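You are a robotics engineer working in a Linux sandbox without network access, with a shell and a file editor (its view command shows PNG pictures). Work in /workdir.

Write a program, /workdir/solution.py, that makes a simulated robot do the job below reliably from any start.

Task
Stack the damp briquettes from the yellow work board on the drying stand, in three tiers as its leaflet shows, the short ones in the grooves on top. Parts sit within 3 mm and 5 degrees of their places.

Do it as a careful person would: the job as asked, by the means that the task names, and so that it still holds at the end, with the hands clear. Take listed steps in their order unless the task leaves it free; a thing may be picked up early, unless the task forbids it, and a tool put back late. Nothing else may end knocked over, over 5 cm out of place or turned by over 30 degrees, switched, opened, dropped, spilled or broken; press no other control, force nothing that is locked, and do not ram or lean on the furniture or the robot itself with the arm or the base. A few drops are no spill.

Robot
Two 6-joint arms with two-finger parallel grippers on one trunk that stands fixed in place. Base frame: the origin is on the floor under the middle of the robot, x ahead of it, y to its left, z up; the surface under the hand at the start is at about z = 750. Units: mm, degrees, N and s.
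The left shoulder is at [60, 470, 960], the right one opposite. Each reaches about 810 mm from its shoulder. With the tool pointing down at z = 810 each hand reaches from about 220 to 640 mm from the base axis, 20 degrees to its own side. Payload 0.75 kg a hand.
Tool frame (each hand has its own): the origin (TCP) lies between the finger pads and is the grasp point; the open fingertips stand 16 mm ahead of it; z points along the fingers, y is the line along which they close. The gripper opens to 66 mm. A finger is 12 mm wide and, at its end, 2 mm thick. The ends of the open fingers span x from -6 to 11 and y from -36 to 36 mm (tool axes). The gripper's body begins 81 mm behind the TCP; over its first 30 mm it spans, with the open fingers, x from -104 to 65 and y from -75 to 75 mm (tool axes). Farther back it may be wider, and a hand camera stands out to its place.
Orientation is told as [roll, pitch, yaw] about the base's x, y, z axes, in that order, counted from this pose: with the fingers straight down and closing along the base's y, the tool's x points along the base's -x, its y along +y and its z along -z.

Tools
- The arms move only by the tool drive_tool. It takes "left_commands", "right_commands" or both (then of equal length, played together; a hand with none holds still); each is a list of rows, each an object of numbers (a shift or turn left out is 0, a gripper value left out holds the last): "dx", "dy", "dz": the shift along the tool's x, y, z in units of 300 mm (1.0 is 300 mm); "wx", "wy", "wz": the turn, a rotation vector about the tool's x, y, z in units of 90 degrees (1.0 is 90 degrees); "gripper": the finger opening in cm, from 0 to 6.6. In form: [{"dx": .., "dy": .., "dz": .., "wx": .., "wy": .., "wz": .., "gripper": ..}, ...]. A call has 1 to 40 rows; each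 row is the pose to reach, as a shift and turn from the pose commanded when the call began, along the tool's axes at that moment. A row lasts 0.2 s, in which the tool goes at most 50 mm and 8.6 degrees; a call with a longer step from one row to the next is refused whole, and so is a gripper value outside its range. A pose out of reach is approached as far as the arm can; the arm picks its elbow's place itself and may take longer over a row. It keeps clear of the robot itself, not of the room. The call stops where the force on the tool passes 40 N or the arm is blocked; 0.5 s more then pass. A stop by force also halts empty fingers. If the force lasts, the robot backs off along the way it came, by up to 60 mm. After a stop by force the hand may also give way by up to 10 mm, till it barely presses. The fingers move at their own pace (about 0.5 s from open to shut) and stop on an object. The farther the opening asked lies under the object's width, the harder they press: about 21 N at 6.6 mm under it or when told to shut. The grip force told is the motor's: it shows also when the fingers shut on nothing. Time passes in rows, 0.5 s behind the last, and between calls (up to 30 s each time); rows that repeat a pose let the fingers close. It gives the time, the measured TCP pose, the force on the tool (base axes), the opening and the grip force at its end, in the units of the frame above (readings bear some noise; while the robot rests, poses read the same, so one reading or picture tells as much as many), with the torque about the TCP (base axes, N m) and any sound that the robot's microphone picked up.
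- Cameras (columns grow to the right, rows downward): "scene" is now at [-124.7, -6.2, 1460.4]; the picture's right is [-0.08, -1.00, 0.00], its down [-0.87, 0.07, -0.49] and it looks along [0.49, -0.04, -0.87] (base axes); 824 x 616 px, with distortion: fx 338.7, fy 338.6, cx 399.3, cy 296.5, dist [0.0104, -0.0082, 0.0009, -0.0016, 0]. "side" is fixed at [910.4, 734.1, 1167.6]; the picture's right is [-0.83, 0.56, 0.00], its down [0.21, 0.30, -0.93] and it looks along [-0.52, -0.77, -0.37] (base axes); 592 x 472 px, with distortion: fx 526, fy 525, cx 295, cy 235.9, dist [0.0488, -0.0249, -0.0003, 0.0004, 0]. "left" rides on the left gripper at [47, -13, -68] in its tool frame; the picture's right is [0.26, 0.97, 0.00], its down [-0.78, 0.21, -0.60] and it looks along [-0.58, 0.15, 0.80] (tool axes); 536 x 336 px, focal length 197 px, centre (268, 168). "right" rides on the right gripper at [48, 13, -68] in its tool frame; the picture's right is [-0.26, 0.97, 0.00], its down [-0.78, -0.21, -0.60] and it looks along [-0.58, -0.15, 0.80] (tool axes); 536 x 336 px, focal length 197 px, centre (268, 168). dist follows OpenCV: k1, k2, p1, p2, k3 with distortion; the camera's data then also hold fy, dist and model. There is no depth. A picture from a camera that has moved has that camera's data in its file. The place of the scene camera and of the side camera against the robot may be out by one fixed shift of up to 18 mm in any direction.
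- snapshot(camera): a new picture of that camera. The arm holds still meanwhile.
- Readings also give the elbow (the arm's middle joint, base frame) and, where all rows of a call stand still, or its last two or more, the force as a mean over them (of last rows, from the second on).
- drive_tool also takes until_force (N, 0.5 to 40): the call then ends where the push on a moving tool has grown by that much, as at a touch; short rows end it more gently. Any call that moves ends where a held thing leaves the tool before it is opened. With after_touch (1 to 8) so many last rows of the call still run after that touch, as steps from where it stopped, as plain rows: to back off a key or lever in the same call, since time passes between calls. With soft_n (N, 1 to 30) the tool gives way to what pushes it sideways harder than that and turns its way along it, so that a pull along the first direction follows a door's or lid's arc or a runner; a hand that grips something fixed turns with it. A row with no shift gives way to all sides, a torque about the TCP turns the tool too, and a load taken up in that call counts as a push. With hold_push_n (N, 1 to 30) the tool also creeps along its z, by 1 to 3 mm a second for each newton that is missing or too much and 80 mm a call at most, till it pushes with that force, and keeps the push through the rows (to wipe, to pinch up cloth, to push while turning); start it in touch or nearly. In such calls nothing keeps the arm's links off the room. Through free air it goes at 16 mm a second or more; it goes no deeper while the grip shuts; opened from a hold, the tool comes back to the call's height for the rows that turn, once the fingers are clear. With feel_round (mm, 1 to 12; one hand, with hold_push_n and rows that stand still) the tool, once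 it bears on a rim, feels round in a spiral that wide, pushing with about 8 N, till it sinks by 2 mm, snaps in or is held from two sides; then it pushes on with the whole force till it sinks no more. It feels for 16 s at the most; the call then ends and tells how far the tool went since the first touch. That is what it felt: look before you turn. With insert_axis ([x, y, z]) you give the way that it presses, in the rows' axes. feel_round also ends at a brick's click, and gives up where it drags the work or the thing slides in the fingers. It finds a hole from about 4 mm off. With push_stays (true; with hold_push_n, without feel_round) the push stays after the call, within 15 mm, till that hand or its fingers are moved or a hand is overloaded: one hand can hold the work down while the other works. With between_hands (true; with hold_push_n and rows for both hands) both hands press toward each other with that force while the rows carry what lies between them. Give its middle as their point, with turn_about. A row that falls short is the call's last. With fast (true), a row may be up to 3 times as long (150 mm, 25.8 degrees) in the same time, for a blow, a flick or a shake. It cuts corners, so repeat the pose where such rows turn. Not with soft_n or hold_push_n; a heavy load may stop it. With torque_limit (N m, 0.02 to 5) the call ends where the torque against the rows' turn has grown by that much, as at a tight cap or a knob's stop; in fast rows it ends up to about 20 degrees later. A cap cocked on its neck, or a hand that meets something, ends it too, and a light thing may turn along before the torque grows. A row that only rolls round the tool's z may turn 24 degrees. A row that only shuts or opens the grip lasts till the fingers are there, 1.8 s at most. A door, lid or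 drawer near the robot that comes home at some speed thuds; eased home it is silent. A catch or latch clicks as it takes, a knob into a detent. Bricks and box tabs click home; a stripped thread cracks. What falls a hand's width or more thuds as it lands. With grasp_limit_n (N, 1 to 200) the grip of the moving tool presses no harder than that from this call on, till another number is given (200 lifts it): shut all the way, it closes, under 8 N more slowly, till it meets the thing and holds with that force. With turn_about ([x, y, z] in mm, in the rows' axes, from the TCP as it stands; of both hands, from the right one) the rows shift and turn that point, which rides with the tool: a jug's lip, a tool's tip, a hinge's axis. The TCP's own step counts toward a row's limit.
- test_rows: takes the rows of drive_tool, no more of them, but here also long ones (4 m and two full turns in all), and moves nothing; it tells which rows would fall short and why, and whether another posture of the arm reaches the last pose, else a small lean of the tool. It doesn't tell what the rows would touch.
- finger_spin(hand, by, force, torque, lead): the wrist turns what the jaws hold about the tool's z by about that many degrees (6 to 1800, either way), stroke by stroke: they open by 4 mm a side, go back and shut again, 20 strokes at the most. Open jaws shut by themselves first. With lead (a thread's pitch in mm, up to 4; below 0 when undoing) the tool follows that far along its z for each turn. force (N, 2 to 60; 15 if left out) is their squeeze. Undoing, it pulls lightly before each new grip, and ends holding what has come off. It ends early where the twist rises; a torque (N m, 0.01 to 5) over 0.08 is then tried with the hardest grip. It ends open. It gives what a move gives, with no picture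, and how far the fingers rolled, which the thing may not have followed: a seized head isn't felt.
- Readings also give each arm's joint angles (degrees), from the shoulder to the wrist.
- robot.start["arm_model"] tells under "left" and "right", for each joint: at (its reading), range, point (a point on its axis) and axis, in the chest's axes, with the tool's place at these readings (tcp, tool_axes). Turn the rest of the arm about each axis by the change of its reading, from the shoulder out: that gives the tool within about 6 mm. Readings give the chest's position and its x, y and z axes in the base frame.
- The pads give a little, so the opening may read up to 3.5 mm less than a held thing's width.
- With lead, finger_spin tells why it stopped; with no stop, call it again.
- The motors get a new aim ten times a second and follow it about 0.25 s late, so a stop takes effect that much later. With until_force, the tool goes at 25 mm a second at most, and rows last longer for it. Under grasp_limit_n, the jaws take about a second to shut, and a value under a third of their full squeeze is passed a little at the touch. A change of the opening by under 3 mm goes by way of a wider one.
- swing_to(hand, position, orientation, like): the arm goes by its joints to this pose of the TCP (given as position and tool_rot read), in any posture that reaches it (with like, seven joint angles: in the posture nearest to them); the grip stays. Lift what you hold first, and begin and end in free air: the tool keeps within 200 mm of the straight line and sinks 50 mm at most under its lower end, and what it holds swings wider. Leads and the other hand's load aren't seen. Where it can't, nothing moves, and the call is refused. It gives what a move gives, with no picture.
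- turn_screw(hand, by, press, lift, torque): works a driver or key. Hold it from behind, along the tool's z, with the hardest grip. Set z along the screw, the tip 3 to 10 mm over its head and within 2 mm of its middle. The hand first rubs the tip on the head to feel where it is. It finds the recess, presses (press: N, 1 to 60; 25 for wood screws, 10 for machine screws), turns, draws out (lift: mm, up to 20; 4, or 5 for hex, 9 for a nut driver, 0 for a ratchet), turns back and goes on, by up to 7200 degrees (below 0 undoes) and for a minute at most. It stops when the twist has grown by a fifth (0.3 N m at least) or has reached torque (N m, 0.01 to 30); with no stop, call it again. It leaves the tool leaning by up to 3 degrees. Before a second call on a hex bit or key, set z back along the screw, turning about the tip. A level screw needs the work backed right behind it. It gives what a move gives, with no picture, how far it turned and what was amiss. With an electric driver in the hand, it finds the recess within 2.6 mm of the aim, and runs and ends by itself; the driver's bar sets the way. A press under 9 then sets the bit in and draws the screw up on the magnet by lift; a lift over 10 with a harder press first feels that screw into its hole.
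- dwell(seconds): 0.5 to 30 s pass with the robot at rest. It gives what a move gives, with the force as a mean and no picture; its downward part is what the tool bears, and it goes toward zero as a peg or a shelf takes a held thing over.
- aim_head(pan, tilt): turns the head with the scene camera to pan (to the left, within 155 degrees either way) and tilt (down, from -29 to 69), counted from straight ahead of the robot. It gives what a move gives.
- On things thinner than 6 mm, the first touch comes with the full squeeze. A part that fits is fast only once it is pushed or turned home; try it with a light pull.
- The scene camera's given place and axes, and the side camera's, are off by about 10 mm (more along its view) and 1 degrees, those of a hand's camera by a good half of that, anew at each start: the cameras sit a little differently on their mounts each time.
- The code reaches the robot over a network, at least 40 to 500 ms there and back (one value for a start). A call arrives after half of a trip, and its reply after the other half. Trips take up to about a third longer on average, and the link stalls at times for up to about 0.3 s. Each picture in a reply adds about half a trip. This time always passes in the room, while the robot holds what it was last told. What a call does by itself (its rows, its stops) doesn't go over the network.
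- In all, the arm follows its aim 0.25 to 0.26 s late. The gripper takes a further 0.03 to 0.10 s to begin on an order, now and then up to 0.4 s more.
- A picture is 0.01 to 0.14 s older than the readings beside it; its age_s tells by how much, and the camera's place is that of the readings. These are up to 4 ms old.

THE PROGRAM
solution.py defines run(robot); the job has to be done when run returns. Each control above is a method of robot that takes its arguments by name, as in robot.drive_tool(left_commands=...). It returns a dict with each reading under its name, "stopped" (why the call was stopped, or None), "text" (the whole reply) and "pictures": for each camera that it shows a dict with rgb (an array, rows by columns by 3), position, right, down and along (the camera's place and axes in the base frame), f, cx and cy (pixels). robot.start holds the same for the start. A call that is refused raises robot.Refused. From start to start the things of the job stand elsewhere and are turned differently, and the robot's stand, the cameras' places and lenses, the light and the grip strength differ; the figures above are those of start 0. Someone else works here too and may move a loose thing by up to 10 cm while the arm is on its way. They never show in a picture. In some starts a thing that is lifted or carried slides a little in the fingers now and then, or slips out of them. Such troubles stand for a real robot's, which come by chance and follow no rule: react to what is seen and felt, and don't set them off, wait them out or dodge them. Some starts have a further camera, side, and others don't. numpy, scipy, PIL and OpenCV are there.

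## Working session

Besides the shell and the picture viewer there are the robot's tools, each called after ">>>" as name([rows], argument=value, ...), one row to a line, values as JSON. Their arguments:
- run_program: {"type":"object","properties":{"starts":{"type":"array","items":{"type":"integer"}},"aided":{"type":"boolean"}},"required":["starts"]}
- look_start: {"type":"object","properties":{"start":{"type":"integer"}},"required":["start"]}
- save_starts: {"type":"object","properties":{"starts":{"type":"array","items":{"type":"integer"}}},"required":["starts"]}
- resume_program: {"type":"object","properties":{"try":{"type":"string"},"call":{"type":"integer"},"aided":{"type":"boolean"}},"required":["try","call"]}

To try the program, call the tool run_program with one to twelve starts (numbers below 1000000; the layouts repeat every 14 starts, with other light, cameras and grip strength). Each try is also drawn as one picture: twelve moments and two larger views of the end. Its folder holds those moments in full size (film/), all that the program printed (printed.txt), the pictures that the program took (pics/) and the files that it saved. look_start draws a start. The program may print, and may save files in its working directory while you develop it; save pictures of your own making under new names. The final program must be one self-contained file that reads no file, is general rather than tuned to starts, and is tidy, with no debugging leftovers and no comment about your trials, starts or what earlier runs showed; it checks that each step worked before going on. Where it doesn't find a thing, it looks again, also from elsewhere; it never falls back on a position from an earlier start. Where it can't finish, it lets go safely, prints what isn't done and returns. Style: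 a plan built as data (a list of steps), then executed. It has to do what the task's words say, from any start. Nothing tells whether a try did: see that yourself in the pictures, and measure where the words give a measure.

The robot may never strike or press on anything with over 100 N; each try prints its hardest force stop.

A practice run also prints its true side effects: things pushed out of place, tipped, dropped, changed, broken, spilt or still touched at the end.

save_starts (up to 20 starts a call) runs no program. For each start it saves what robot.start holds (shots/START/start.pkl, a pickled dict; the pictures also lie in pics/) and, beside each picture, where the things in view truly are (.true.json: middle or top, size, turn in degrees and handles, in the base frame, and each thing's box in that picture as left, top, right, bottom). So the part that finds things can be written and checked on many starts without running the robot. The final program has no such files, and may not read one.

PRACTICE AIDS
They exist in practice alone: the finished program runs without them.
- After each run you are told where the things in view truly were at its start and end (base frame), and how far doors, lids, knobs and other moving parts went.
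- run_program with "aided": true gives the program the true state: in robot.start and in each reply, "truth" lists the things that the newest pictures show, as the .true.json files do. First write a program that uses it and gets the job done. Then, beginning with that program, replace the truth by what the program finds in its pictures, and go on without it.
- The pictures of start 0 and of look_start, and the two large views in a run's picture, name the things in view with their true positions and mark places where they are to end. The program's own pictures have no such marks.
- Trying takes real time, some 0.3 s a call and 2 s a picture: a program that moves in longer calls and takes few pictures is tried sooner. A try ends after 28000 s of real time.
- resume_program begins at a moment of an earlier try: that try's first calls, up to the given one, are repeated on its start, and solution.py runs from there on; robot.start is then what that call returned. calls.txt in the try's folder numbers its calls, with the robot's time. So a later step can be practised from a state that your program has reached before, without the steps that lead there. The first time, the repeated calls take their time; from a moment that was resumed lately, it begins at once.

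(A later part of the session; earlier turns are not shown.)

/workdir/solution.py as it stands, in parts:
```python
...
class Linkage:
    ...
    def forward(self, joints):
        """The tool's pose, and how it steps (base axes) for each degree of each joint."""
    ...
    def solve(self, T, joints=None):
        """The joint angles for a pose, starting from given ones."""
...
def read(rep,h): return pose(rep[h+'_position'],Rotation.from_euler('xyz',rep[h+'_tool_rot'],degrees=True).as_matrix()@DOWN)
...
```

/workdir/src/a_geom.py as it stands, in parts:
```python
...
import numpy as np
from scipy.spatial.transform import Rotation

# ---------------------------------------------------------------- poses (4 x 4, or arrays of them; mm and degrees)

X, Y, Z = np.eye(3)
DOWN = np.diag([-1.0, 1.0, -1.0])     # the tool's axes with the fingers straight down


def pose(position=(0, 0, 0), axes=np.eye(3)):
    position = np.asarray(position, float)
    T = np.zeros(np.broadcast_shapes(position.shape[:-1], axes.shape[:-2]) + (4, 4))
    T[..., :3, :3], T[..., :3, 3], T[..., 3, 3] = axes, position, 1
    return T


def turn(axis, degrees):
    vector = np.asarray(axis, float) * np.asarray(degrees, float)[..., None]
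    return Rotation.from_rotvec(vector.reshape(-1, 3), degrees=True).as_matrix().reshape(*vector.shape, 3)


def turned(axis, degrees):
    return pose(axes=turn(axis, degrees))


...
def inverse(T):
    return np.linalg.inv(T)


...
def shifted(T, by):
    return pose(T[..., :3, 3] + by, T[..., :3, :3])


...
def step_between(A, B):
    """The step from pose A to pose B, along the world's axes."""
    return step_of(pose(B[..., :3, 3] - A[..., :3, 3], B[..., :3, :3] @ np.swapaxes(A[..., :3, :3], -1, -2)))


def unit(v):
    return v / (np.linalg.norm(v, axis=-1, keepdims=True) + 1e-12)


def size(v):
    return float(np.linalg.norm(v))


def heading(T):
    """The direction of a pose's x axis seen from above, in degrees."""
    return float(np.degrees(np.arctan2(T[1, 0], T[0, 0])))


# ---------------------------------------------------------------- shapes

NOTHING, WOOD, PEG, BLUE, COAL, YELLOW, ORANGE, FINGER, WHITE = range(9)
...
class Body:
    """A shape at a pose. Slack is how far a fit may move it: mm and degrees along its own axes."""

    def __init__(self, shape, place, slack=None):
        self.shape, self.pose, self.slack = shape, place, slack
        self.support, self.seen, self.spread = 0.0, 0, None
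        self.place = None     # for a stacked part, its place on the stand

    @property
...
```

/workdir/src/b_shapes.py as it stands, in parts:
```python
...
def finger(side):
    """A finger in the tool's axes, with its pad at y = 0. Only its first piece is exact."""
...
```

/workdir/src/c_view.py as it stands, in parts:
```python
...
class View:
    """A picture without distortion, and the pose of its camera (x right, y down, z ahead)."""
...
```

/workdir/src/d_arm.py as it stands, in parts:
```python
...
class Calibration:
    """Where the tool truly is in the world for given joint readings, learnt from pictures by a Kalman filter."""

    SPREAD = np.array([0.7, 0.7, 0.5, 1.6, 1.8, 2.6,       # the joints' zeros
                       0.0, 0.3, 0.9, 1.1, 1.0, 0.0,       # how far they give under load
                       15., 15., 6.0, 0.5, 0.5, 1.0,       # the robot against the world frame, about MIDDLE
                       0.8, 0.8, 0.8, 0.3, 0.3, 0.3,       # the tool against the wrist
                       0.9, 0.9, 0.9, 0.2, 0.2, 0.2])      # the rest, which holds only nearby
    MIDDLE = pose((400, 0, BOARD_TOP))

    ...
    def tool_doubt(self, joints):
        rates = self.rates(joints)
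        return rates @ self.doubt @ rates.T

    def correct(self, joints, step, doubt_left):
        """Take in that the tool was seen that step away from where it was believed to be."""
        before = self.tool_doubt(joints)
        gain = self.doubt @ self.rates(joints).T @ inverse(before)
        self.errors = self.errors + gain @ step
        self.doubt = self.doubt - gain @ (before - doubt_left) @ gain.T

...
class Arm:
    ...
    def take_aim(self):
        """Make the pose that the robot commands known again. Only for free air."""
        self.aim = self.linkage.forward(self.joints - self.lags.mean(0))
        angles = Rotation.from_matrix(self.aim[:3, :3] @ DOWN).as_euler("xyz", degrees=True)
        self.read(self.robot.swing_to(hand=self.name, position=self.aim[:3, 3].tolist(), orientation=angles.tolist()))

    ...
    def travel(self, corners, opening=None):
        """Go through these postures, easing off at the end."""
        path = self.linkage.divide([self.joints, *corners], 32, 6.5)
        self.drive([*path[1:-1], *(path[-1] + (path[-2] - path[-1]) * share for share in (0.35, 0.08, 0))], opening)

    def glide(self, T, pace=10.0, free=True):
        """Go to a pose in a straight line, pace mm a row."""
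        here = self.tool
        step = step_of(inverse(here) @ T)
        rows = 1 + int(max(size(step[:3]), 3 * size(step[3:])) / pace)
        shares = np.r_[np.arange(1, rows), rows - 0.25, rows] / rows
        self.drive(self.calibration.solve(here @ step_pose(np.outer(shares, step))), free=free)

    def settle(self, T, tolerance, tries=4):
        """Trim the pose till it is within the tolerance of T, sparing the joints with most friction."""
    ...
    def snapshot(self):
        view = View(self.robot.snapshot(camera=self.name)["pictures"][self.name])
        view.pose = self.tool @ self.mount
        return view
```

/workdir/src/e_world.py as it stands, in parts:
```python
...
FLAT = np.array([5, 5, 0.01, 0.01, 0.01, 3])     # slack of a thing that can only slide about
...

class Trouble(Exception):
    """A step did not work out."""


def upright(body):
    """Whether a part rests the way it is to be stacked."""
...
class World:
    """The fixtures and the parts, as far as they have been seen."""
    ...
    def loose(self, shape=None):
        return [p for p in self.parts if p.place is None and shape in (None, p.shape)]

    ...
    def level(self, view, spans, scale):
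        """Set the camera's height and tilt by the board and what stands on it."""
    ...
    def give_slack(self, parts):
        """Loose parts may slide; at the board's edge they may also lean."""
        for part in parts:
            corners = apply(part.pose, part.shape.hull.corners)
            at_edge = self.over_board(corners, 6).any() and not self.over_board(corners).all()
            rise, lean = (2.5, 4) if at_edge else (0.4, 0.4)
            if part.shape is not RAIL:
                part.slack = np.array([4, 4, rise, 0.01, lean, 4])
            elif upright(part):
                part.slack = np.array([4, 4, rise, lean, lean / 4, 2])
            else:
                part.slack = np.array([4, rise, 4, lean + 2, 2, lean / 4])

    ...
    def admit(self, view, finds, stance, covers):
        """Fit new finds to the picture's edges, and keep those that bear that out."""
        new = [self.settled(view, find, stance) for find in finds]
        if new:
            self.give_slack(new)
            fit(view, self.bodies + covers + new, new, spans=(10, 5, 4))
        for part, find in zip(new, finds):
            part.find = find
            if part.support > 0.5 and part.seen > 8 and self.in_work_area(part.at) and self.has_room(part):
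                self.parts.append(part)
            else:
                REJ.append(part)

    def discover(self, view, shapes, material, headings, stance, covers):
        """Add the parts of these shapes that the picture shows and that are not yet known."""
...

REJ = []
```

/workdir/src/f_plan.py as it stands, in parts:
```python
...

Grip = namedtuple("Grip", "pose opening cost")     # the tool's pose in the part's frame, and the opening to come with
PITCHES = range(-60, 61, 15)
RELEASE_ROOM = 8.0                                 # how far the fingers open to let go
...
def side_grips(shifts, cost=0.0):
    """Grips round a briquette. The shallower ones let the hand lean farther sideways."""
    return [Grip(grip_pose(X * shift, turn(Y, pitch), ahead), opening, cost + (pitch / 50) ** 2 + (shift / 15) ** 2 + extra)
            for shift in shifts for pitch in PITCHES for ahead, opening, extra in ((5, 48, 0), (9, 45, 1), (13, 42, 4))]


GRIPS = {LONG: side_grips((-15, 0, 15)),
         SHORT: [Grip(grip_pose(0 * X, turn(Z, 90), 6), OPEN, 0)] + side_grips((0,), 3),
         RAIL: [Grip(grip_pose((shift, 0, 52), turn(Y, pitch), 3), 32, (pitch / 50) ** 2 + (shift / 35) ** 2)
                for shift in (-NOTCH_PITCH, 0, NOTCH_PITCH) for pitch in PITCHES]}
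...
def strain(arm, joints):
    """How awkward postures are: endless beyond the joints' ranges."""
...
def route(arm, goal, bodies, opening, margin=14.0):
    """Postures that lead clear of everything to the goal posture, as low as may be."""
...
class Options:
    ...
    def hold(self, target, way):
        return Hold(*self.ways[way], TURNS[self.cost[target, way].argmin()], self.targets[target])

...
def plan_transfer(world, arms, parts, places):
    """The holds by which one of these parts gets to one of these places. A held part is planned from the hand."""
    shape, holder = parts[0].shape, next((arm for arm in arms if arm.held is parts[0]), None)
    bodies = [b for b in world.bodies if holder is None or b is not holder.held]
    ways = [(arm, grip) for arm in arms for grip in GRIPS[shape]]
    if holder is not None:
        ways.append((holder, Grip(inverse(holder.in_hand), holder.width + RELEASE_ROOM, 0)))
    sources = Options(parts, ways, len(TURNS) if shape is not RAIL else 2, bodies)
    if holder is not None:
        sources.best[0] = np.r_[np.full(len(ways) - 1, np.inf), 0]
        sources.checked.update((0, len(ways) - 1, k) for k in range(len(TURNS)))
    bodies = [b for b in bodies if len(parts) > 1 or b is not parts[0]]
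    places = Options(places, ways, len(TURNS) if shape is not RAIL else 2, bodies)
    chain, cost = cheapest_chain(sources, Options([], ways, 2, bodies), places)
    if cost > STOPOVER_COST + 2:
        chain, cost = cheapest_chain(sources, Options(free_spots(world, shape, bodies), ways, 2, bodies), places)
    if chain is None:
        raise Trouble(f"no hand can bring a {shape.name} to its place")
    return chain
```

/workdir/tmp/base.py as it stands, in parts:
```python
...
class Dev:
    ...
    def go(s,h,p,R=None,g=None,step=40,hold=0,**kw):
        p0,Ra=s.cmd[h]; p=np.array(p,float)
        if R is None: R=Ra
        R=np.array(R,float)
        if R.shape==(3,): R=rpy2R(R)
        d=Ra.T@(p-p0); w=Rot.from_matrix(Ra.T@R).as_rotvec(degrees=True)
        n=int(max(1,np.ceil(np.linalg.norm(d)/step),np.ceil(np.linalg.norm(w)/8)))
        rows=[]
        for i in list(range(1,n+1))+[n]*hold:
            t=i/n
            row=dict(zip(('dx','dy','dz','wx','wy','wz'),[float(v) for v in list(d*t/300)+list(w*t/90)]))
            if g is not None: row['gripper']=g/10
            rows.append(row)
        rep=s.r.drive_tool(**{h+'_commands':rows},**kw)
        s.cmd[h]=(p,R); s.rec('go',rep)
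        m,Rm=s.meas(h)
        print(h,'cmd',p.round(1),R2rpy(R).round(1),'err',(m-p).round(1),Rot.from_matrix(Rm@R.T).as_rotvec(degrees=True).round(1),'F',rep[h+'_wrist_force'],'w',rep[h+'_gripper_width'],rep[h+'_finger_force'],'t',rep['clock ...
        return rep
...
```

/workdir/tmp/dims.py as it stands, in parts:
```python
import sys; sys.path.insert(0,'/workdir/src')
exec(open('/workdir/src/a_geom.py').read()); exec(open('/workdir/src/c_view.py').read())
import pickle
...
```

```bash
cd /workdir && cat > src/g_job.py <<'EOF'
# ---------------------------------------------------------------- the plan (places in the stand's frame)

Step = namedtuple("Step", "name shape places")


def tier(k):
    return [pose((x * NOTCH_PITCH, 0, FIRST_TIER + k * TIER + RADIUS), turn(Z, 90)) for x in (-1.5, -0.5, 0.5, 1.5)]


def rails(k):
    return [pose((0, y * RAIL_GAP, FIRST_TIER + k * TIER)) for y in (-0.5, 0.5)]


def grooves(*numbers):
    rise = np.sqrt((2 * RADIUS) ** 2 - (NOTCH_PITCH / 2) ** 2)
    return [shifted(tier(2)[k], (NOTCH_PITCH / 2, 0, rise)) for k in numbers]


PLAN = [Step("first tier", LONG, tier(0)),
        Step("first pair of rails", RAIL, rails(0)),
        Step("second tier", LONG, tier(1)),
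        Step("second pair of rails", RAIL, rails(1)),
        Step("third tier", LONG, tier(2)),
        Step("middle groove", SHORT, grooves(1)),
        Step("outer grooves", SHORT, grooves(0, 2))]

# ---------------------------------------------------------------- carrying it out

PARKING = {"left": pose((260, 620, 1080), DOWN), "right": pose((240, -620, 1100), DOWN)}
HEAD = dict(pan=5, tilt=54)
SQUEEZE = {LONG: 16, SHORT: 16, RAIL: 200}                  # N; the damp ones are held gently
ROUGH = np.array([1.2, 1.2, 1.5, 2.0, 2.0, 1.5])            # tolerances: mm along x, y, z and degrees about them
FINE = np.array([0.35, 0.35, 0.8, 0.7, 0.7, 0.3])


def misfit(part, place):
    """How far a part is from a place, in mm and degrees. It may lie either way round, and a briquette rolled."""
    off = inverse(place) @ part.pose
    cosine = abs(off[0, 0]) if part.shape is not RAIL else min(abs(off[0, 0]), off[2, 2])
    return size(off[:3, 3]), float(np.degrees(np.arccos(min(cosine, 1))))


class Job:
    def __init__(self, robot):
        self.robot, self.world, self.eye = robot, None, None
        self.arms = [Arm(robot, name) for name in PARKING]

    # ------------------------------------------------------------ looking

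    def scene_view(self):
        view = View(self.robot.snapshot(camera="scene")["pictures"]["scene"])
        view.pose = view.pose if self.eye is None else self.eye
        return view

    def survey(self):
        for arm in self.arms:
            self.park(arm)
        self.world.survey(self.scene_view())

    def look(self, arm, spans, view=None):
        """Fit what is near the hand to a picture of its camera, which also tells where the hand truly is."""
        view, world, tool = view or arm.snapshot(), self.world, arm.tool
        near = [p for p in world.parts if size(p.at - tool[:3, 3]) < 240]
        world.give_slack(near)
        world.board.slack, fingers = FLAT / 4, arm.fingers()
        if arm.held is not None:
            closing = np.abs(arm.in_hand[1, :3])
            arm.held.slack = np.r_[2.5 - 2.1 * closing, 0.8 + 2.2 * closing]
            arm.held.slack[3] *= 1 if arm.held.shape is RAIL else 0.01
        wanted = [world.stand, world.board] + near
        before = [body.pose for body in wanted]
        step, doubt = fit(view, world.bodies + fingers, wanted, arm.calibration.tool_doubt(arm.joints), tool,
                          fingers + [p for p in near if p is arm.held], spans)
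        world.board.slack = None
        if sum(b.support * b.seen for b in wanted) <= 0.5 * sum(b.seen for b in wanted):
            for body, place in zip(wanted, before):
                body.pose = place
            raise Trouble(f"the {arm.name} hand's picture does not show what was expected")
        arm.calibration.correct(arm.joints, step, doubt)
        if arm.held is not None:
            arm.in_hand = inverse(arm.tool) @ arm.held.pose
        return view

    def viewpoint(self, arm, point, distance):
        """An easy posture in which the hand's camera sees a point."""
        aside = unit(np.cross(Z, arm.linkage.shoulder - point))
        leans, yaws = np.arange(0, 50, 5), np.arange(-90, 91, 30)
        tools = pose(point) @ turned(aside, leans)[:, None] @ turned(Z, yaws) @ pose(distance * Z, DOWN)
        joints = arm.calibration.solve(tools)
        cost = strain(arm, joints) + (leans[:, None] / 25) ** 2
        return joints.reshape(-1, 6)[cost.argmin()]

    def calibrate(self, arm):
        """Find the camera on the hand by the fingers' outline, and the hand in the world by the stand."""
        good = 0
        for distance, opening in ((190, OPEN), (120, 36), (240, 50), (160, OPEN), (200, 36)):
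            self.go(arm, self.viewpoint(arm, self.world.stand.at, distance), opening)
            view, fingers = arm.snapshot(), arm.fingers()
            fit(view, fingers, fingers, np.diag([5, 5, 5, 0.4, 0.4, 0.4]) ** 2 / (1 + 3 * good), spans=(45, 14, 6, 4))
            if min(finger.support for finger in fingers) > 0.5:
                arm.mount = inverse(arm.tool) @ view.pose
                try:
                    self.look(arm, (24, 8, 4) if good else (60, 24, 8, 4), view)
                    good += 1
                except Trouble as trouble:
                    print(trouble)
            if good == 2:
                return self.park(arm)
        raise Trouble(f"the {arm.name} hand's camera does not find the stand")

    # ------------------------------------------------------------ moving

    def go(self, arm, joints, opening=None):
        obstacles = [b for b in self.world.bodies if b is not arm.held]
        arm.travel(route(arm, joints, obstacles, max(arm.width, opening or 0)), opening)

    def park(self, arm):
        joints = arm.linkage.solve(PARKING[arm.name])
        if np.abs(arm.joints - joints).max() > 5:
            self.go(arm, joints)

    def get_ready(self):
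        for arm in self.arms:
            here = arm.linkage.forward(arm.joints)
            above = shifted(here, Z * max(PARKING[arm.name][2, 3] - here[2, 3], 0))
            arm.travel([arm.linkage.solve(T, 30) for T in (above, PARKING[arm.name])], OPEN)
            arm.take_aim()
        self.robot.aim_head(**HEAD)
        view = self.scene_view()
        self.world, self.eye = World(view), view.pose
        for arm in self.arms:
            self.calibrate(arm)

    def take(self, hold):
        """Look at a part from above, close in, grip it and lift it."""
        arm, grip, part = hold.arm, hold.grip, hold.target

        def tool(back):
            return part.pose @ hold.turn @ grip.pose @ pose(-back * Z)

        self.go(arm, arm.calibration.solve(tool(75)), grip.opening)
        for back, spans in ((34, (22, 8, 4)), (0, (10, 5, 4))):
            self.look(arm, spans)
            if part.support < 0.55:
                self.world.parts.remove(part)
                raise Trouble(f"the {part.shape.name} is not where it was seen")
            arm.settle(arm.tool, ROUGH)
            arm.glide(tool(back + 6))
            arm.settle(tool(back), ROUGH)
        arm.grip(0, SQUEEZE[part.shape])
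        if abs(arm.width - grip.width + 1) > 4:
            arm.grip(grip.opening)
            arm.glide(tool(60))
            raise Trouble(f"the fingers did not close properly on the {part.shape.name}")
        arm.held, arm.in_hand = part, inverse(grip.pose)
        arm.glide(shifted(arm.tool, 30 * Z))
        self.look(arm, (10, 5, 4))

    def put(self, hold):
        """Bring the held part over its target, line it up by eye, lower it, let go and see how it sits."""
        arm, part, target = hold.arm, hold.arm.held, hold.target
        on_pegs = part.shape is RAIL and target.place is not None
        last = 19.0 if on_pegs else 1.0

        def tool(above):
            return shifted(target.pose, above * Z) @ hold.turn @ inverse(arm.in_hand)

        self.go(arm, arm.calibration.solve(tool(last + 26)))
        self.look(arm, (12, 5, 4))
        arm.glide(tool(last + 4))
        for _ in range(5):
            arm.settle(tool(last), FINE)
            self.look(arm, (5, 4))
            if (np.abs(step_between(arm.tool, tool(last))) < 2.2 * FINE).all() or target.place is None:
                break
        if on_pegs:
            arm.glide(tool(-3), pace=5, free=False)
        part.pose, part.place, arm.held = target.pose @ hold.turn, target.place, None
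        part.pose = levelled(part.pose) if part.shape is not RAIL else part.pose
        arm.grip(arm.width + RELEASE_ROOM)
        arm.glide(arm.tool @ pose(-40 * Z))
        self.look(arm, (10, 5, 4))

    # ------------------------------------------------------------ the steps

    def open_places(self, step):
        places = [Body(step.shape, self.world.stand.pose @ place, place=place) for place in step.places]
        return [p for p in places if not any(part.place is p.place for part in self.world.parts)]

    def transfer(self, step):
        """Bring one part to a place of the step, or to a stopover on its way."""
        places = self.open_places(step)
        if all(arm.held is None for arm in self.arms):
            parts = self.world.loose(step.shape)
            if not parts:
                raise Trouble(f"no {step.shape.name} is in view")
            self.take(plan_transfer(self.world, self.arms, parts, places)[0])
        held = [arm.held for arm in self.arms if arm.held is not None]
        self.put(plan_transfer(self.world, self.arms, held, places)[1])

    def fill(self, step):
        setbacks = 0
        while self.open_places(step):
            try:
                self.survey()
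                self.transfer(step)
            except Trouble as trouble:
                print(f"{step.name}: {trouble}")
                setbacks += 1
                if setbacks > 3:
                    raise


def run(robot):
    job, to_do = Job(robot), list(PLAN)
    try:
        job.get_ready()
        while to_do:
            job.fill(to_do[0])
            to_do.pop(0)
        job.survey()
    except Trouble as trouble:
        print(f"Stopped, as {trouble}. Not done: {', '.join(step.name for step in to_do)}.")
EOF
python3 - <<'EOF'
s=open('/workdir/src/a_geom.py').read()
s=s.replace('''    def __init__(self, shape, place, slack=None):
        self.shape, self.pose, self.slack = shape, place, slack
        self.support, self.seen, self.spread = 0.0, 0, None
        self.place = None     # for a stacked part, its place on the stand
''','''    def __init__(self, shape, T, place=None):
        self.shape, self.pose, self.slack = shape, T, None
        self.support, self.seen, self.spread = 0.0, 0, None
        self.place = place     # for a stacked part, its place on the stand
''')
s=s.replace('''# ---------------------------------------------------------------- shapes
''','''def levelled(T):
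    """The pose rolled about its x axis till its y axis is level."""
    across = unit(np.cross(Z, T[:3, 0]))
    return pose(T[:3, 3], np.c_[T[:3, 0], across, np.cross(T[:3, 0], across)])


# ---------------------------------------------------------------- shapes
''')
s+='\n\nclass Trouble(Exception):\n    """A step did not work out."""\n' if False else ''
s=s.replace('''from scipy.spatial.transform import Rotation
''','''from scipy.spatial.transform import Rotation


class Trouble(Exception):
    """Something did not work out."""

''')
open('/workdir/src/a_geom.py','w').write(s)
s=open('/workdir/src/e_world.py').read()
s=s.replace('''class Trouble(Exception):
    """A step did not work out."""


''','').replace("\n\nREJ = []\n","").replace('''            else:
                REJ.append(part)
''','').replace('''        for part, find in zip(new, finds):
            part.find = find
''','''        for part in new:
''')
s=s.replace('''            if part.shape is not RAIL:
                part.slack = np.array([4, 4, rise, 0.01, lean, 4])''','''            if part.place is not None:
                part.slack = np.array([0.7, 0.7, 0.7, 0.5, 0.3, 0.3] if part.shape is RAIL else [2, 2, 0.5, 0.01, 0.5, 2])
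            elif part.shape is not RAIL:
                part.slack = np.array([4, 4, rise, 0.01, lean, 4])''')
open('/workdir/src/e_world.py','w').write(s)
s=open('/workdir/src/f_plan.py').read()
s=s.replace('"pose opening cost")     # the tool\'s pose in the part\'s frame, and the opening to come with','"pose width opening cost")     # the tool\'s pose in the part\'s frame, shut and open widths')
s=s.replace("ahead), opening, cost + (pitch / 50) ** 2 + (shift / 15) ** 2 + extra)","ahead), 2 * RADIUS, opening,\n                 cost + (pitch / 50) ** 2 + (shift / 17) ** 2 + extra)")
s=s.replace("6), OPEN, 0)","6), 52, OPEN, 0)").replace("3), 32, (pitch","3), 14, 32, (pitch").replace("Grip(inverse(holder.in_hand), holder.width + RELEASE_ROOM, 0)","Grip(inverse(holder.in_hand), holder.width, holder.width + RELEASE_ROOM, 0)")
s=s.replace("side_grips((-15, 0, 15))","side_grips((-30, -15, 0, 15, 30))")
open('/workdir/src/f_plan.py','w').write(s)
EOF
cat > tmp/devtail.py <<'EOF'


# ================================================================ DEV
import pickle, time, traceback, builtins
DEV = dict(calls=[], log=[], looks=[], t0=time.process_time())
def note(*a): DEV['log'].append('%d %.0f ' % (len(DEV['calls']), DEV.get('clock', 0)) + ' '.join(str(x) for x in a))
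def print(*a): note('PRINT', *a); builtins.print(len(DEV['calls']), *a)
def f1(v, n=1): return ' '.join('%.*f' % (n, x) for x in np.ravel(v))
class Recorder:
    def __init__(s, robot): s.robot, s.start, s.Refused = robot, robot.start, robot.Refused
    def __getattr__(s, name):
        def call(**kw):
            rep = getattr(s.robot, name)(**kw)
            keep = {k: v for k, v in rep.items() if k != 'text' or rep.get('stopped')}
            DEV['calls'].append((name, kw, keep)); DEV['clock'] = rep.get('clock', DEV.get('clock', 0))
            if rep.get('stopped'): note('STOP', rep['text'][:600])
            return rep
        return call
def wrap(cls, name, before=None, after=None):
    inner = getattr(cls, name)
    def outer(*a, **k):
        c = before(*a, **k) if before else None
        r = inner(*a, **k)
        if after: after(c, r, *a, **k)
        return r
    setattr(cls, name, outer)
def tag(b): return b.shape.name[:2].upper() if b.place is not None else b.shape.name[:2]
_fit = fit
def fit(view, bodies, wanted, doubt=None, pivot=None, riders=(), spans=(14, 6, 4)):
    p0, v0, t = [b.pose for b in bodies], view.pose, time.process_time()
    r = _fit(view, bodies, wanted, doubt, pivot, riders, spans)
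    DEV['looks'].append(dict(call=len(DEV['calls']), v0=v0, v=view.pose, doubt=doubt, pivot=pivot, spans=spans, riders=[bodies.index(b) for b in riders],
        bodies=[(b.shape.name if b.shape.name != 'finger' else 'finger%d' % (1 if b.shape is FINGERS[1] else -1), a, b.pose, b in wanted, b.slack, b.support, b.seen) for a, b in zip(p0, bodies)]))
    note('  fit#%d' % (len(DEV['looks']) - 1), 'step', f1(r[0]), '|', ' '.join('%s%s%.0f/%d' % ('*' if b in riders else '', tag(b), 100 * b.support, b.seen) for b in wanted if b.seen > 7), '%.1fs' % (time.process_time() - t))
    return r
def _dr(c, r, arm, path, *a, **k):
    note('    drive', arm.name[0], len(path), 'miss', f1(step_between(arm.calibration.forward(path[-1]), arm.tool)), 'dq', f1(path[-1] - c, 2), 'err', f1(arm.joints - path[-1], 2), 'F', f1(DEV['calls'][-1][2][arm.name + '_wrist_force'], 0))
wrap(Arm, 'drive', lambda arm, *a, **k: arm.joints, _dr)
wrap(Arm, 'grip', None, lambda c, r, arm, *a, **k: note('   grip', a, arm.width, DEV['calls'][-1][2][arm.name + '_finger_force']))
def _hold(word):
    def f(job, h, *a):
        T = h.target.pose @ h.turn @ h.grip.pose
        note(word, h.arm.name, h.target.shape.name[:5], f1(h.target.at, 0), 'hd %.0f' % heading(h.target.pose), 'place' if h.target.place is not None else '', 'z', f1(T[:3, 2], 2), 'grip', f1(h.grip.pose[:3, 3]), 'q', f1(h.arm.calibration.solve(T), 0))
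    return f
def _put(c, r, job, h, *a):
    S = job.world.stand.pose
    note('PLACED', ' ; '.join('%s %s' % (tag(p), f1((inverse(S) @ p.pose - p.place)[:3, 3]) + ' %.1fd' % misfit(p, S @ p.place)[1]) for p in job.world.parts if p.place is not None and p.place is h.target.place), 'lags', f1(h.arm.lags, 2))
wrap(Job, 'take', _hold('TAKE')); wrap(Job, 'put', _hold('PUT'), _put)
def _lk(c, r, job, arm, *a, **k):
    if arm.held is not None: note('   inhand', f1(arm.in_hand[:3, 3]), 'axis', f1(arm.in_hand[:3, 0], 3), 'up', f1(arm.in_hand[:3, 2], 2), 'w', arm.width)
wrap(Job, 'look', None, _lk)
SHAPES = {s.name: s for s in (LONG, SHORT, RAIL, STAND, BOARD, TABLE, LEAFLET, BIN, PLATFORM)}
ALL_PLACES = [p for s in PLAN for p in s.places]
def state_of(job):
    w = job.world
    body = lambda b: (b.shape.name, b.pose, next((i for i, p in enumerate(ALL_PLACES) if p is b.place), None), {k: v for k, v in vars(b).items() if k not in ('shape', 'pose', 'place')})
    return dict(eye=job.eye, fixed=[body(b) for b in (w.stand, w.board, w.table, w.platform)], clutter=[body(b) for b in w.clutter], parts=[body(b) for b in w.parts],
                arms=[dict(errors=a.calibration.errors, doubt=a.calibration.doubt, lags=a.lags.copy(), mount=a.mount, aim=a.aim, joints=a.joints, width=a.width, held=a.held is not None) for a in job.arms])
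def restore(job, s):
    def body(n, T, i, extra):
        b = Body(SHAPES[n], np.array(T), None if i is None else ALL_PLACES[i]); return b
    w = job.world = World.__new__(World); job.eye = np.array(s['eye'])
    w.stand, w.board, w.table, w.platform = [body(*b) for b in s['fixed']]; w.clutter = [body(*b) for b in s['clutter']]; w.parts = [body(*b) for b in s['parts']]
    for a, d in zip(job.arms, s['arms']):
        a.calibration.errors, a.calibration.doubt, a.lags, a.mount, a.aim, a.joints, a.width = (np.array(d[k]) if k != 'width' else d[k] for k in ('errors', 'doubt', 'lags', 'mount', 'aim', 'joints', 'width'))
def _sv(job):
    DEV.setdefault('states', {})[len(DEV['calls'])] = state_of(job); note('SCENE')
wrap(Job, 'scene_view', lambda job: _sv(job) if job.world else None)
wrap(Job, 'survey', None, lambda c, r, job: note('SURVEY', [len(job.world.loose(s)) for s in (LONG, SHORT, RAIL)], 'cpu %.0f' % (time.process_time() - DEV['t0'])))
wrap(Job, 'get_ready', lambda job: DEV.__setitem__('job', job))
_run = run
def run(robot):
    rec = Recorder(robot)
    try:
        HOOK(rec) if 'HOOK' in globals() else _run(rec)
    except Exception:
        print(traceback.format_exc()[-900:])
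    finally:
        job = DEV.pop('job', None)
        if job and job.world: DEV['end'] = state_of(job)
        DEV['start'] = dict(rec.start)
        open('log.txt', 'w').write('\n'.join(DEV['log']) + '\n')
        for _, _, rep in DEV['calls']:
            for p in (rep.get('pictures') or {}).values():
                if isinstance(p['rgb'], np.ndarray): p['rgb'] = cv2.imencode('.png', p['rgb'])[1].tobytes()
        pickle.dump(DEV, open('dev.pkl', 'wb'))
EOF
cat > build.py <<'EOF'
import sys,glob
src='\n\n'.join(open(f).read().strip('\n')+'\n' for f in ['src/%s.py'%m for m in ('a_geom','b_shapes','c_view','c2_search','d_arm','e_world','f_plan','g_job')])
if 'final' not in sys.argv:
    src+=open('tmp/devtail.py').read()
    for a in sys.argv[1:]: src+='\n'+open(a).read()
open('solution.py','w').write(src); compile(src,'solution.py','exec'); print(src.count('\n'),'lines')
EOF
cat > tmp/h1.py <<'EOF'
PLAN[:] = PLAN[:2]
EOF
python3 build.py tmp/h1.py
```

```text
1471 lines
```

>>> run_program(starts=[0])

```text
start 0: the program ran to its end; ended at 360 s after 180 calls; force stops 0; side effects: none; picture: runs/007_start0/film.png
truly, at the start (base frame, mm): long damp briquette middle [274.0, 329.0, 776.0], turned -92.0 degrees; long damp briquette middle [330.0, 329.0, 776.0], turned 90.0 degrees; long damp briquette middle [386.0, 329.0, 776.0], turned -88.0 degrees; long damp briquette middle [442.0, 329.0, 776.0], turned -91.0 degrees; notched rail middle [423.0, 109.0, 794.0], turned -90.0 degrees; notched rail middle [470.0, 109.0, 794.0], turned -90.0 degrees; long damp briquette middle [498.0, 329.0, 776.0], turned 91.0 degrees; long damp briquette middle [554.0, 329.0, 776.0], turned -92.0 degrees; long damp briquette middle [274.0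, -111.0, 776.0], turned -90.0 degrees; long damp briquette middle [330.0, -111.0, 776.0], turned 92.0 degrees; notched rail middle [557.0, 113.0, 794.0], turned -88.0 degrees; notched rail middle [641.0, -24.0, 785.0], turned -91.0 degrees; long damp briquette middle [386.0, -111.0, 776.0], turned -91.0 degrees; long damp briquette middle [305.0, -321.0, 767.0], turned -68.0 degrees; long damp briquette middle [498.0, -111.0, 776.0], turned 88.0 degrees; long damp briquette middle [554.0, -111.0, 776.0], turned -90.0 degrees
truly, at the end (base frame, mm): long damp briquette middle [274.0, 329.0, 776.0], turned -92.0 degrees; long damp briquette middle [320.0, 190.0, 804.0], turned -179.0 degrees; long damp briquette middle [319.0, 136.0, 804.0], turned 0.0 degrees; long damp briquette middle [319.0, 82.0, 804.0], turned 1.0 degrees; notched rail middle [290.0, 109.0, 822.0], turned -90.0 degrees; notched rail middle [347.0, 110.0, 822.0], turned -90.0 degrees; long damp briquette middle [319.0, 28.0, 804.0], turned -179.0 degrees; long damp briquette middle [554.0, 329.0, 776.0], turned -92.0 degrees; long damp briquette middle [274.0, -111.0, 776.0], turned -90.0 degrees; long damp briquette middle [330.0, -111.0, 776.0], turned 92.0 degrees; notched rail middle [557.0, 113.0, 794.0], turned -88.0 degrees; notched rail middle [641.0, -24.0, 785.0], turned -91.0 degrees; long damp briquette middle [386.0, -111.0, 776.0], turned -91.0 degrees; long damp briquette middle [305.0, -321.0, 767.0], turned -68.0 degrees; long damp briquette middle [498.0, -111.0, 776.0], turned 88.0 degrees; long damp briquette middle [554.0, -111.0, 776.0], turned -90.0 degrees
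```

```bash
cd /workdir; ls -la runs/007_start0 | head -12; cut -c1-210 runs/007_start0/log.txt | sed -n '1,62p'
```

```text
total 20168
drwxr-xr-x  4 agent agent     4096 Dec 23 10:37 .
drwxr-xr-x 20 agent agent     4096 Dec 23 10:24 ..
-rw-r--r--  1 agent agent     3886 Jan  1  1970 calls.txt
-rw-r--r--  1 agent agent 19049395 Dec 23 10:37 dev.pkl
drwxr-xr-x  2 agent agent     4096 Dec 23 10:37 film
-rw-r--r--  1 agent agent  1470660 Jan  1  1970 film.png
-rw-r--r--  1 agent agent    24651 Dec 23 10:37 log.txt
drwxr-xr-x  2 agent agent     4096 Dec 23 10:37 pics
-rw-r--r--  1 agent agent        0 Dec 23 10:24 printed.txt
-rw-r--r--  1 agent agent    76086 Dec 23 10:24 solution.py
2 7     drive l 27 miss -1.5 -0.3 2.5 -0.5 -1.4 -0.0 dq 88.64 -35.95 25.50 -0.04 9.59 88.44 err 1.16 -0.76 0.16 -1.26 -0.20 1.09 F 3 2 2
5 16     drive r 27 miss -2.6 -0.1 3.6 0.3 -1.4 0.0 dq -92.26 -41.83 37.60 0.02 3.24 -91.95 err -1.42 -0.82 -0.04 1.16 0.01 -1.26 F 3 -2 3
8 18   fit#0 step 0.0 0.0 1.9 0.4 -0.5 -0.0 | st97/238 bo68/201 0.2s
8 18   fit#1 step 0.0 0.0 0.0 0.0 0.0 0.0 | ra73/79 ra88/64 ra78/99 ra82/73 0.1s
8 18   fit#2 step 0.0 0.0 0.0 0.0 0.0 0.0 | lo100/38 lo100/32 lo100/38 lo100/33 lo100/35 lo100/33 lo100/29 lo100/33 lo100/23 lo100/20 lo100/20 lo100/21 sh100/25 sh100/23 sh100/24 sh76/17 0.1s
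8 18   fit#3 step 0.0 0.0 0.7 0.0 0.0 0.0 | st96/238 bo99/115 ra73/79 ra88/60 ra77/97 ra81/75 lo100/35 lo100/32 lo100/38 lo100/32 lo100/34 lo100/32 lo100/30 lo100/32 lo100/21 lo100/20 lo100/21 lo100/21 sh100/25
10 32     drive l 29 miss -4.5 -5.8 -1.0 -0.1 -0.0 -0.2 dq -93.49 43.74 -27.03 1.25 -15.91 -33.52 err -0.85 0.43 -0.49 -0.01 -0.04 -0.65 F -4 5 -1
11 32   fit#4 step -0.3 -7.0 7.5 0.0 0.0 -0.2 | fi72/53 fi96/54 0.0s
11 32   fit#5 step -17.9 -11.4 2.0 -1.3 -0.5 0.8 | st89/320 bo98/86 ra92/188 0.5s
12 36     drive l 7 miss -2.4 -0.5 -0.6 0.5 0.2 0.1 dq 2.99 1.21 11.63 -1.30 -12.15 2.34 err -0.33 0.18 -0.17 0.09 0.50 -0.47 F 1 -1 1
13 36   fit#6 step 0.1 -0.1 0.8 0.0 0.0 -0.0 | fi58/48 fi98/47 0.1s
13 36   fit#7 step -1.2 -0.2 -1.4 0.1 0.2 -0.1 | st99/337 bo100/56 ra90/163 ra91/96 0.5s
15 44     drive l 28 miss -2.1 -0.2 0.6 0.3 -0.1 -0.0 dq 91.12 -44.77 15.86 1.22 27.81 31.71 err 0.11 -0.50 0.30 0.18 -0.06 0.12 F 4 2 1
17 54     drive r 38 miss -12.9 6.3 -5.6 -0.5 0.3 0.5 dq 105.73 57.64 -41.12 -1.29 -30.65 45.56 err 1.52 0.71 -0.24 -0.20 0.06 1.10 F -3 -7 -1
18 54   fit#8 step 0.7 3.6 -4.3 0.0 -0.0 0.1 | fi95/43 fi90/50 0.0s
18 54   fit#9 step 19.7 -8.0 -4.8 -1.7 0.0 -0.5 | st89/393 bo100/53 ra96/155 0.3s
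19 57     drive r 7 miss -1.6 -0.0 0.3 0.0 0.2 0.0 dq -0.20 5.98 3.14 -2.33 -14.48 1.80 err 0.10 -0.14 0.19 0.15 -0.01 0.05 F 0 2 2
20 57   fit#10 step -0.1 0.0 0.3 0.0 -0.0 0.0 | fi98/40 fi54/39 0.0s
20 57   fit#11 step 0.7 -2.6 -0.4 0.2 0.0 0.1 | st93/313 bo100/28 ra82/158 ra92/88 0.4s
23 69     drive r 41 miss -0.1 1.9 1.7 -0.2 -0.4 -0.1 dq -106.34 -63.30 37.97 2.38 45.12 -47.87 err 0.26 -0.48 0.05 0.10 -0.01 0.37 F 3 -3 2
23 69 SCENE
24 69   fit#12 step 0.0 0.0 0.0 0.0 0.0 0.0 | ra73/79 ra88/64 ra77/98 ra84/79 lo100/35 lo100/32 lo100/37 lo100/33 lo100/34 lo100/33 lo100/25 lo100/32 lo100/23 lo100/19 lo100/21 lo100/18 sh100/24 sh100/21 sh100/
24 69   fit#13 step 0.0 0.0 0.0 0.0 0.0 0.0 | lo65/20 0.0s
24 69 SURVEY [12, 3, 4] cpu 8
24 69 TAKE left long  332 307 776 hd -92  z 0.00 0.00 -1.00 grip 3.8 0.0 5.0 q -28 28 118 -1 34 64
25 75     drive l 19 miss -0.4 -0.6 0.5 -0.4 -0.4 -0.0 dq -64.62 26.02 18.87 -1.44 -44.02 26.68 err 0.01 -0.35 0.37 -0.29 -0.54 0.22 F -1 1 1
26 75   fit#14 step -1.2 3.0 -0.0 0.5 -0.3 -0.0 | st96/246 bo93/44 lo100/76 lo97/63 lo99/76 lo95/83 lo100/18 lo64/47 0.2s
27 78     drive l 5 miss 0.8 -2.2 0.5 0.1 -0.0 0.4 dq -0.37 5.07 2.27 0.96 -7.07 -1.15 err -0.33 0.18 -0.43 0.10 0.29 -0.81 F 0 -1 2
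28 80     drive l 1 miss -0.5 -0.7 0.1 -0.2 0.0 -0.3 dq 0.18 0.78 0.35 0.22 -0.74 0.19 err -0.03 -0.06 0.08 -0.30 -0.08 0.52 F 1 -1 1
29 80   fit#15 step 0.1 0.3 0.2 0.0 -0.1 -0.0 | st91/257 bo100/21 lo90/68 lo93/45 lo79/99 lo44/41 0.2s
30 82     drive l 4 miss 0.3 0.6 -0.6 0.3 0.2 0.4 dq 0.00 4.81 1.00 0.11 -6.13 -0.27 err 0.05 0.25 -0.24 0.18 0.32 -0.49 F 0 -0 2
31 84     drive l 1 miss 0.6 0.0 0.1 -0.2 -0.2 -0.2 dq -0.13 0.71 0.16 0.03 -0.92 0.11 err 0.09 -0.08 0.12 -0.10 -0.34 0.41 F -0 -0 3
32 86    grip (0, 16) 34.4 14.1
33 88     drive l 5 miss -1.1 0.7 -3.0 0.5 0.8 -0.0 dq 0.01 -5.12 -0.82 -0.08 5.91 0.11 err -0.02 0.76 -0.31 0.07 0.47 -0.03 F -0 0 -5
34 88   fit#16 step -0.2 0.2 -0.2 -0.0 -0.1 -0.0 | st91/152 lo87/61 lo84/50 *lo78/80 lo34/38 lo100/10 0.2s
34 88    inhand 4.5 0.0 5.3 axis -1.000 -0.004 0.004 up -0.00 -0.00 -1.00 w 34.4
34 88 PUT left long  320 168 805 hd -1 place z 0.00 -0.00 -1.00 grip 4.5 -0.0 5.4 q -46 33 100 -1 47 -46
35 94     drive l 19 miss -1.3 0.3 -1.6 0.0 0.1 -0.2 dq -18.28 6.63 -18.35 -0.91 10.40 -108.21 err -0.08 0.10 0.23 -0.10 -0.19 0.16 F 1 -1 2
36 94   fit#17 step -0.3 0.5 -0.6 0.0 0.0 0.1 | st100/233 bo100/9 ra91/57 ra87/47 lo56/25 lo100/56 *lo86/76 0.3s
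36 94    inhand 4.9 0.0 5.7 axis -1.000 -0.005 -0.013 up 0.01 0.00 -1.00 w 34.4
37 96     drive l 4 miss 0.5 0.4 -0.5 0.0 -0.2 0.2 dq 0.41 3.00 0.12 -0.80 -2.65 0.57 err 0.00 0.02 0.11 0.25 -0.25 -0.34 F 0 -0 1
38 98     drive l 1 miss -0.5 0.1 0.2 0.1 0.2 0.2 dq -0.06 0.44 0.09 -0.12 -0.46 0.21 err -0.01 0.02 -0.09 -0.09 0.28 -0.13 F 0 -0 3
39 99     drive l 1 miss -0.6 0.2 -0.1 0.1 0.2 -0.0 dq 0.04 0.04 0.00 0.03 -0.17 0.19 err 0.01 0.04 -0.03 -0.12 0.20 0.12 F -4 4 3
40 100     drive l 1 miss 0.4 -0.2 0.5 -0.0 -0.1 -0.1 dq 0.03 0.00 0.00 0.03 -0.15 0.00 err -0.00 -0.03 -0.08 0.08 0.05 0.05 F -3 2 -1
41 101     drive l 1 miss 0.8 -1.2 0.5 -0.2 -0.2 0.3 dq 0.00 0.00 0.07 -0.07 -0.03 -0.07 err -0.02 0.00 -0.13 -0.03 -0.14 -0.29 F 1 -0 -1
42 101   fit#18 step 0.2 -0.1 0.0 0.0 0.1 -0.0 | st100/189 ra97/60 ra88/26 lo88/8 lo94/35 *lo83/81 0.2s
42 101    inhand 4.9 0.0 5.5 axis -1.000 -0.005 -0.008 up 0.01 0.00 -1.00 w 34.4
43 103     drive l 1 miss 0.6 0.1 0.0 -0.1 -0.2 -0.0 dq -0.04 0.00 0.19 0.29 0.00 0.06 err 0.03 -0.04 0.07 0.09 -0.20 -0.01 F 2 -2 2
44 105     drive l 1 miss 0.6 -0.0 0.2 -0.0 -0.0 0.0 dq -0.06 0.00 0.06 0.00 0.00 -0.06 err 0.06 0.00 -0.06 0.00 0.00 0.06 F 3 -3 1
45 106     drive l 1 miss 0.5 -0.0 0.2 -0.0 -0.0 0.0 dq -0.06 0.00 0.06 0.00 0.00 -0.06 err 0.05 -0.01 -0.04 -0.00 -0.01 0.05 F 2 -3 1
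46 107     drive l 1 miss 0.4 0.1 0.2 -0.0 -0.0 0.0 dq -0.05 0.00 0.05 0.00 0.00 -0.05 err 0.05 -0.02 -0.02 -0.00 -0.02 0.05 F 3 -2 0
47 107   fit#19 step -0.1 -0.1 0.1 -0.0 0.0 0.0 | st99/185 ra97/65 ra88/25 lo78/9 lo94/34 *lo83/82 0.2s
47 107    inhand 4.9 0.0 5.6 axis -1.000 -0.004 -0.012 up 0.01 0.00 -1.00 w 34.4
48 110    grip (42.4,) 42.3 0.0
49 112     drive l 6 miss 0.0 1.2 -2.5 0.2 0.3 -0.0 dq 0.06 -4.84 -1.86 0.09 6.67 -0.09 err 0.17 0.32 0.09 -0.11 -0.09 0.26 F 0 0 -3
50 112   fit#20 step -0.1 -0.1 -0.2 0.0 -0.0 -0.0 | st99/313 bo100/15 ra85/93 ra91/66 lo62/21 lo91/65 LO91/77 lo75/12 0.5s
50 112 PLACED LO -0.3 1.2 0.1 0.1d lags 0.08 0.45 -0.00 -0.22 -0.22 -0.16 0.17 1.66 0.67 0.13 0.20 0.42
52 120     drive l 24 miss -1.4 -2.2 2.5 0.5 -0.4 -0.2 dq 82.82 -38.13 -2.17 1.86 39.40 82.12 err -0.34 -0.83 0.21 0.16 0.00 -0.13 F 0 1 -2
52 120 SCENE
53 120   fit#21 step 0.0 0.0 0.0 0.0 0.0 0.0 | ra72/83 ra89/64 ra78/98 ra83/78 lo100/35 lo100/32 lo100/36 lo100/34 lo100/33 lo100/25 lo100/32 lo100/23 lo100/20 lo100/20 lo100/18 sh100/23 sh100/20 sh100/21 0.1s
53 120   fit#22 step 0.0 0.0 0.0 0.0 0.0 0.0 | lo81/16 0.0s
53 120 SURVEY [11, 3, 4] cpu 11
```

View /workdir/runs/007_start0/film.png

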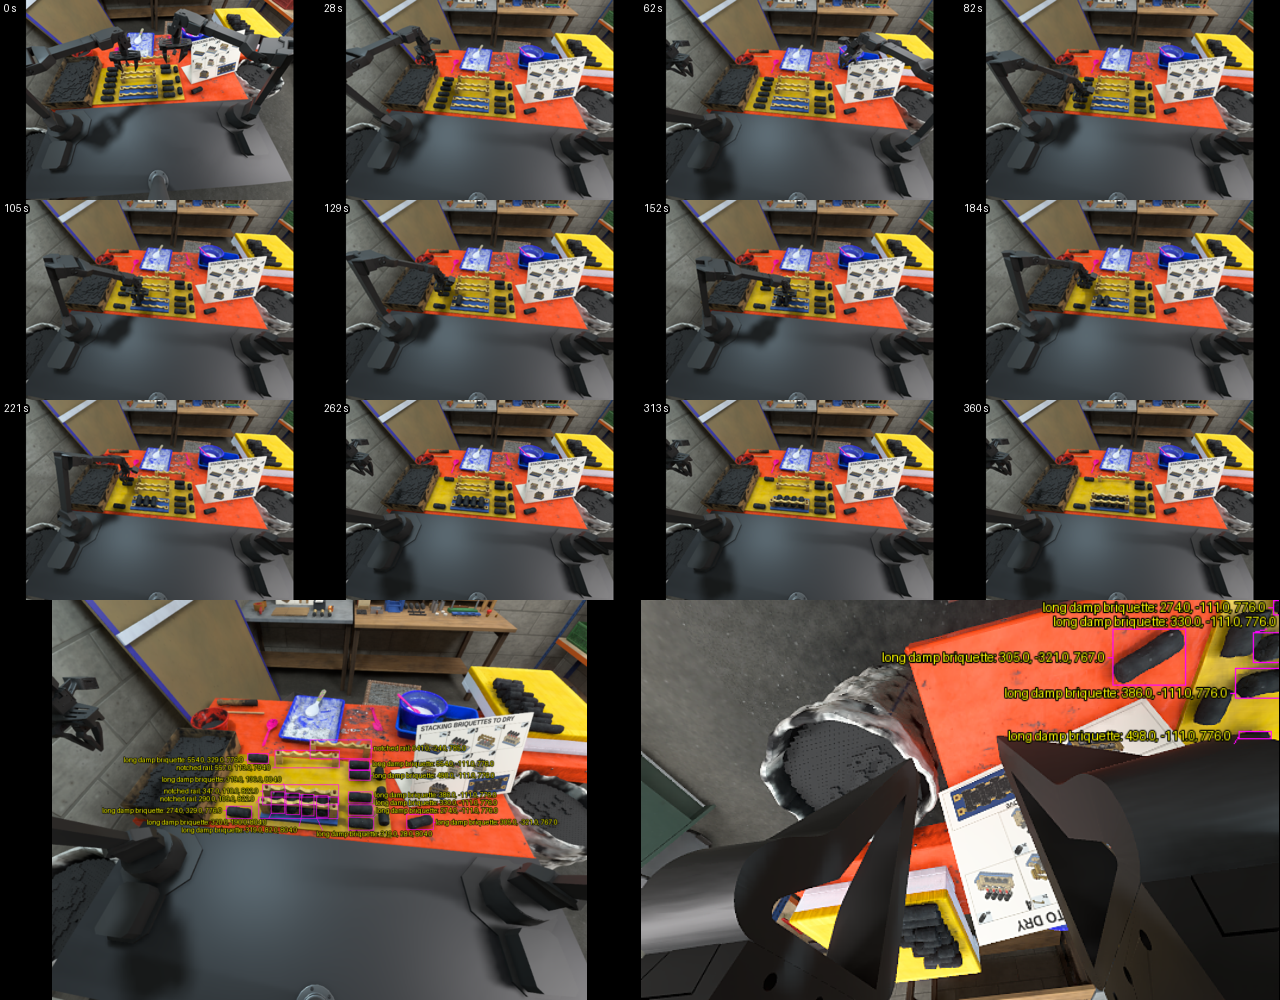

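```bash
cd /workdir && grep -E "PLACED" runs/007_start0/log.txt | cut -c1-60; awk '/TAKE left rail/{n++} n==1' runs/007_start0/log.txt | grep -v "drive" | cut -c1-170 | head -20; sed -n '20,26p' runs/007_start0/calls.txt
python3 - <<'EOF'
s=open('tmp/devtail.py').read()
s=s.replace("            rep = getattr(s.robot, name)(**kw)\n","            t = time.time(); rep = getattr(s.robot, name)(**kw); DEV.setdefault('wall', []).append(time.time() - t)\n")
open('tmp/devtail.py','w').write(s)
EOF
```

```text
50 112 PLACED LO -0.3 1.2 0.1 0.1d lags 0.08 0.45 -0.00 -0.2
74 156 PLACED LO -0.3 0.0 -0.0 0.6d lags -0.12 0.18 0.23 -0.
97 200 PLACED LO -0.1 0.1 0.0 0.0d lags -0.14 0.38 0.05 -0.1
125 252 PLACED LO 0.6 0.2 0.1 0.2d lags -0.14 0.32 -0.03 -0.
152 304 PLACED RA -0.0 -0.1 0.1 0.0d lags -0.19 0.41 -0.09 -
177 351 PLACED RA -0.1 -0.2 -0.1 0.1d lags -0.20 0.26 0.30 0
128 262 TAKE left rail 423 85 759 hd -91  z 0.01 -0.00 -1.00 grip 3.8 0.0 55.0 q -45 53 63 -0 64 45
131 271   fit#47 step -0.4 0.1 -0.3 0.1 -0.0 -0.0 | st93/85 bo100/55 ra100/86 ra91/108 ra80/117 LO91/46 LO75/93 LO71/34 0.5s
134 275   fit#48 step 0.1 -0.2 -0.1 0.0 0.0 0.0 | st74/65 bo100/40 ra100/58 ra85/135 ra81/124 LO78/36 LO63/52 lo100/12 LO73/11 0.5s
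138 282    grip (0, 200) 13.3 20.8
140 284   fit#49 step -0.0 -0.2 -0.1 -0.0 -0.0 0.0 | st82/71 bo100/31 ra100/39 *ra96/67 ra91/104 LO59/34 LO53/43 LO38/8 0.5s
140 284    inhand 4.2 -0.0 56.2 axis -1.000 -0.002 -0.004 up 0.00 0.00 -1.00 w 13.3
140 284 PUT left rail 290 87 787 hd -91 place z 0.00 0.00 -1.00 grip 4.4 -0.2 56.2 q -58 36 87 -0 57 32
142 289   fit#50 step 0.2 0.4 0.2 -0.0 -0.0 -0.0 | st100/74 bo100/49 *ra88/65 ra67/86 LO86/64 LO100/16 LO87/39 0.4s
142 289    inhand 4.6 -0.1 56.1 axis -1.000 -0.001 -0.001 up 0.00 0.01 -1.00 w 13.3
148 296   fit#51 step -0.0 0.0 -0.0 -0.0 -0.0 -0.0 | st89/88 bo100/29 *ra89/74 ra40/48 LO83/72 LO89/19 lo100/19 LO78/36 0.2s
148 296    inhand 4.7 -0.1 55.9 axis -1.000 0.000 0.000 up -0.00 0.01 -1.00 w 13.3
150 301    grip (21.3,) 21.2 0.0
152 304   fit#52 step -0.1 0.1 0.0 -0.0 -0.0 -0.0 | st93/91 bo100/46 RA88/109 ra57/77 LO86/63 LO88/24 LO89/37 LO88/17 0.4s
152 304 PLACED RA -0.0 -0.1 0.1 0.0d lags -0.19 0.41 -0.09 -0.01 -0.18 -0.06 0.03 1.76 0.83 0.16 0.34 0.11
154 312 SCENE
155 312   fit#53 step 0.0 0.0 0.0 0.0 0.0 0.0 | ra72/83 ra88/65 ra83/95 lo100/34 lo100/36 lo100/33 lo100/31 lo100/32 lo100/23 lo100/22 lo100/29 sh100/23 sh100/20 sh100/19
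155 312   fit#54 step 0.0 0.0 0.0 0.0 0.0 0.0 | lo81/16 0.0s
155 312 SURVEY [8, 3, 3] cpu 24
20 57.5 s snapshot
21 62.1 s drive_tool
22 65.8 s drive_tool
23 69.4 s drive_tool
24 69.8 s snapshot
25 75.4 s drive_tool
26 75.9 s snapshot
```

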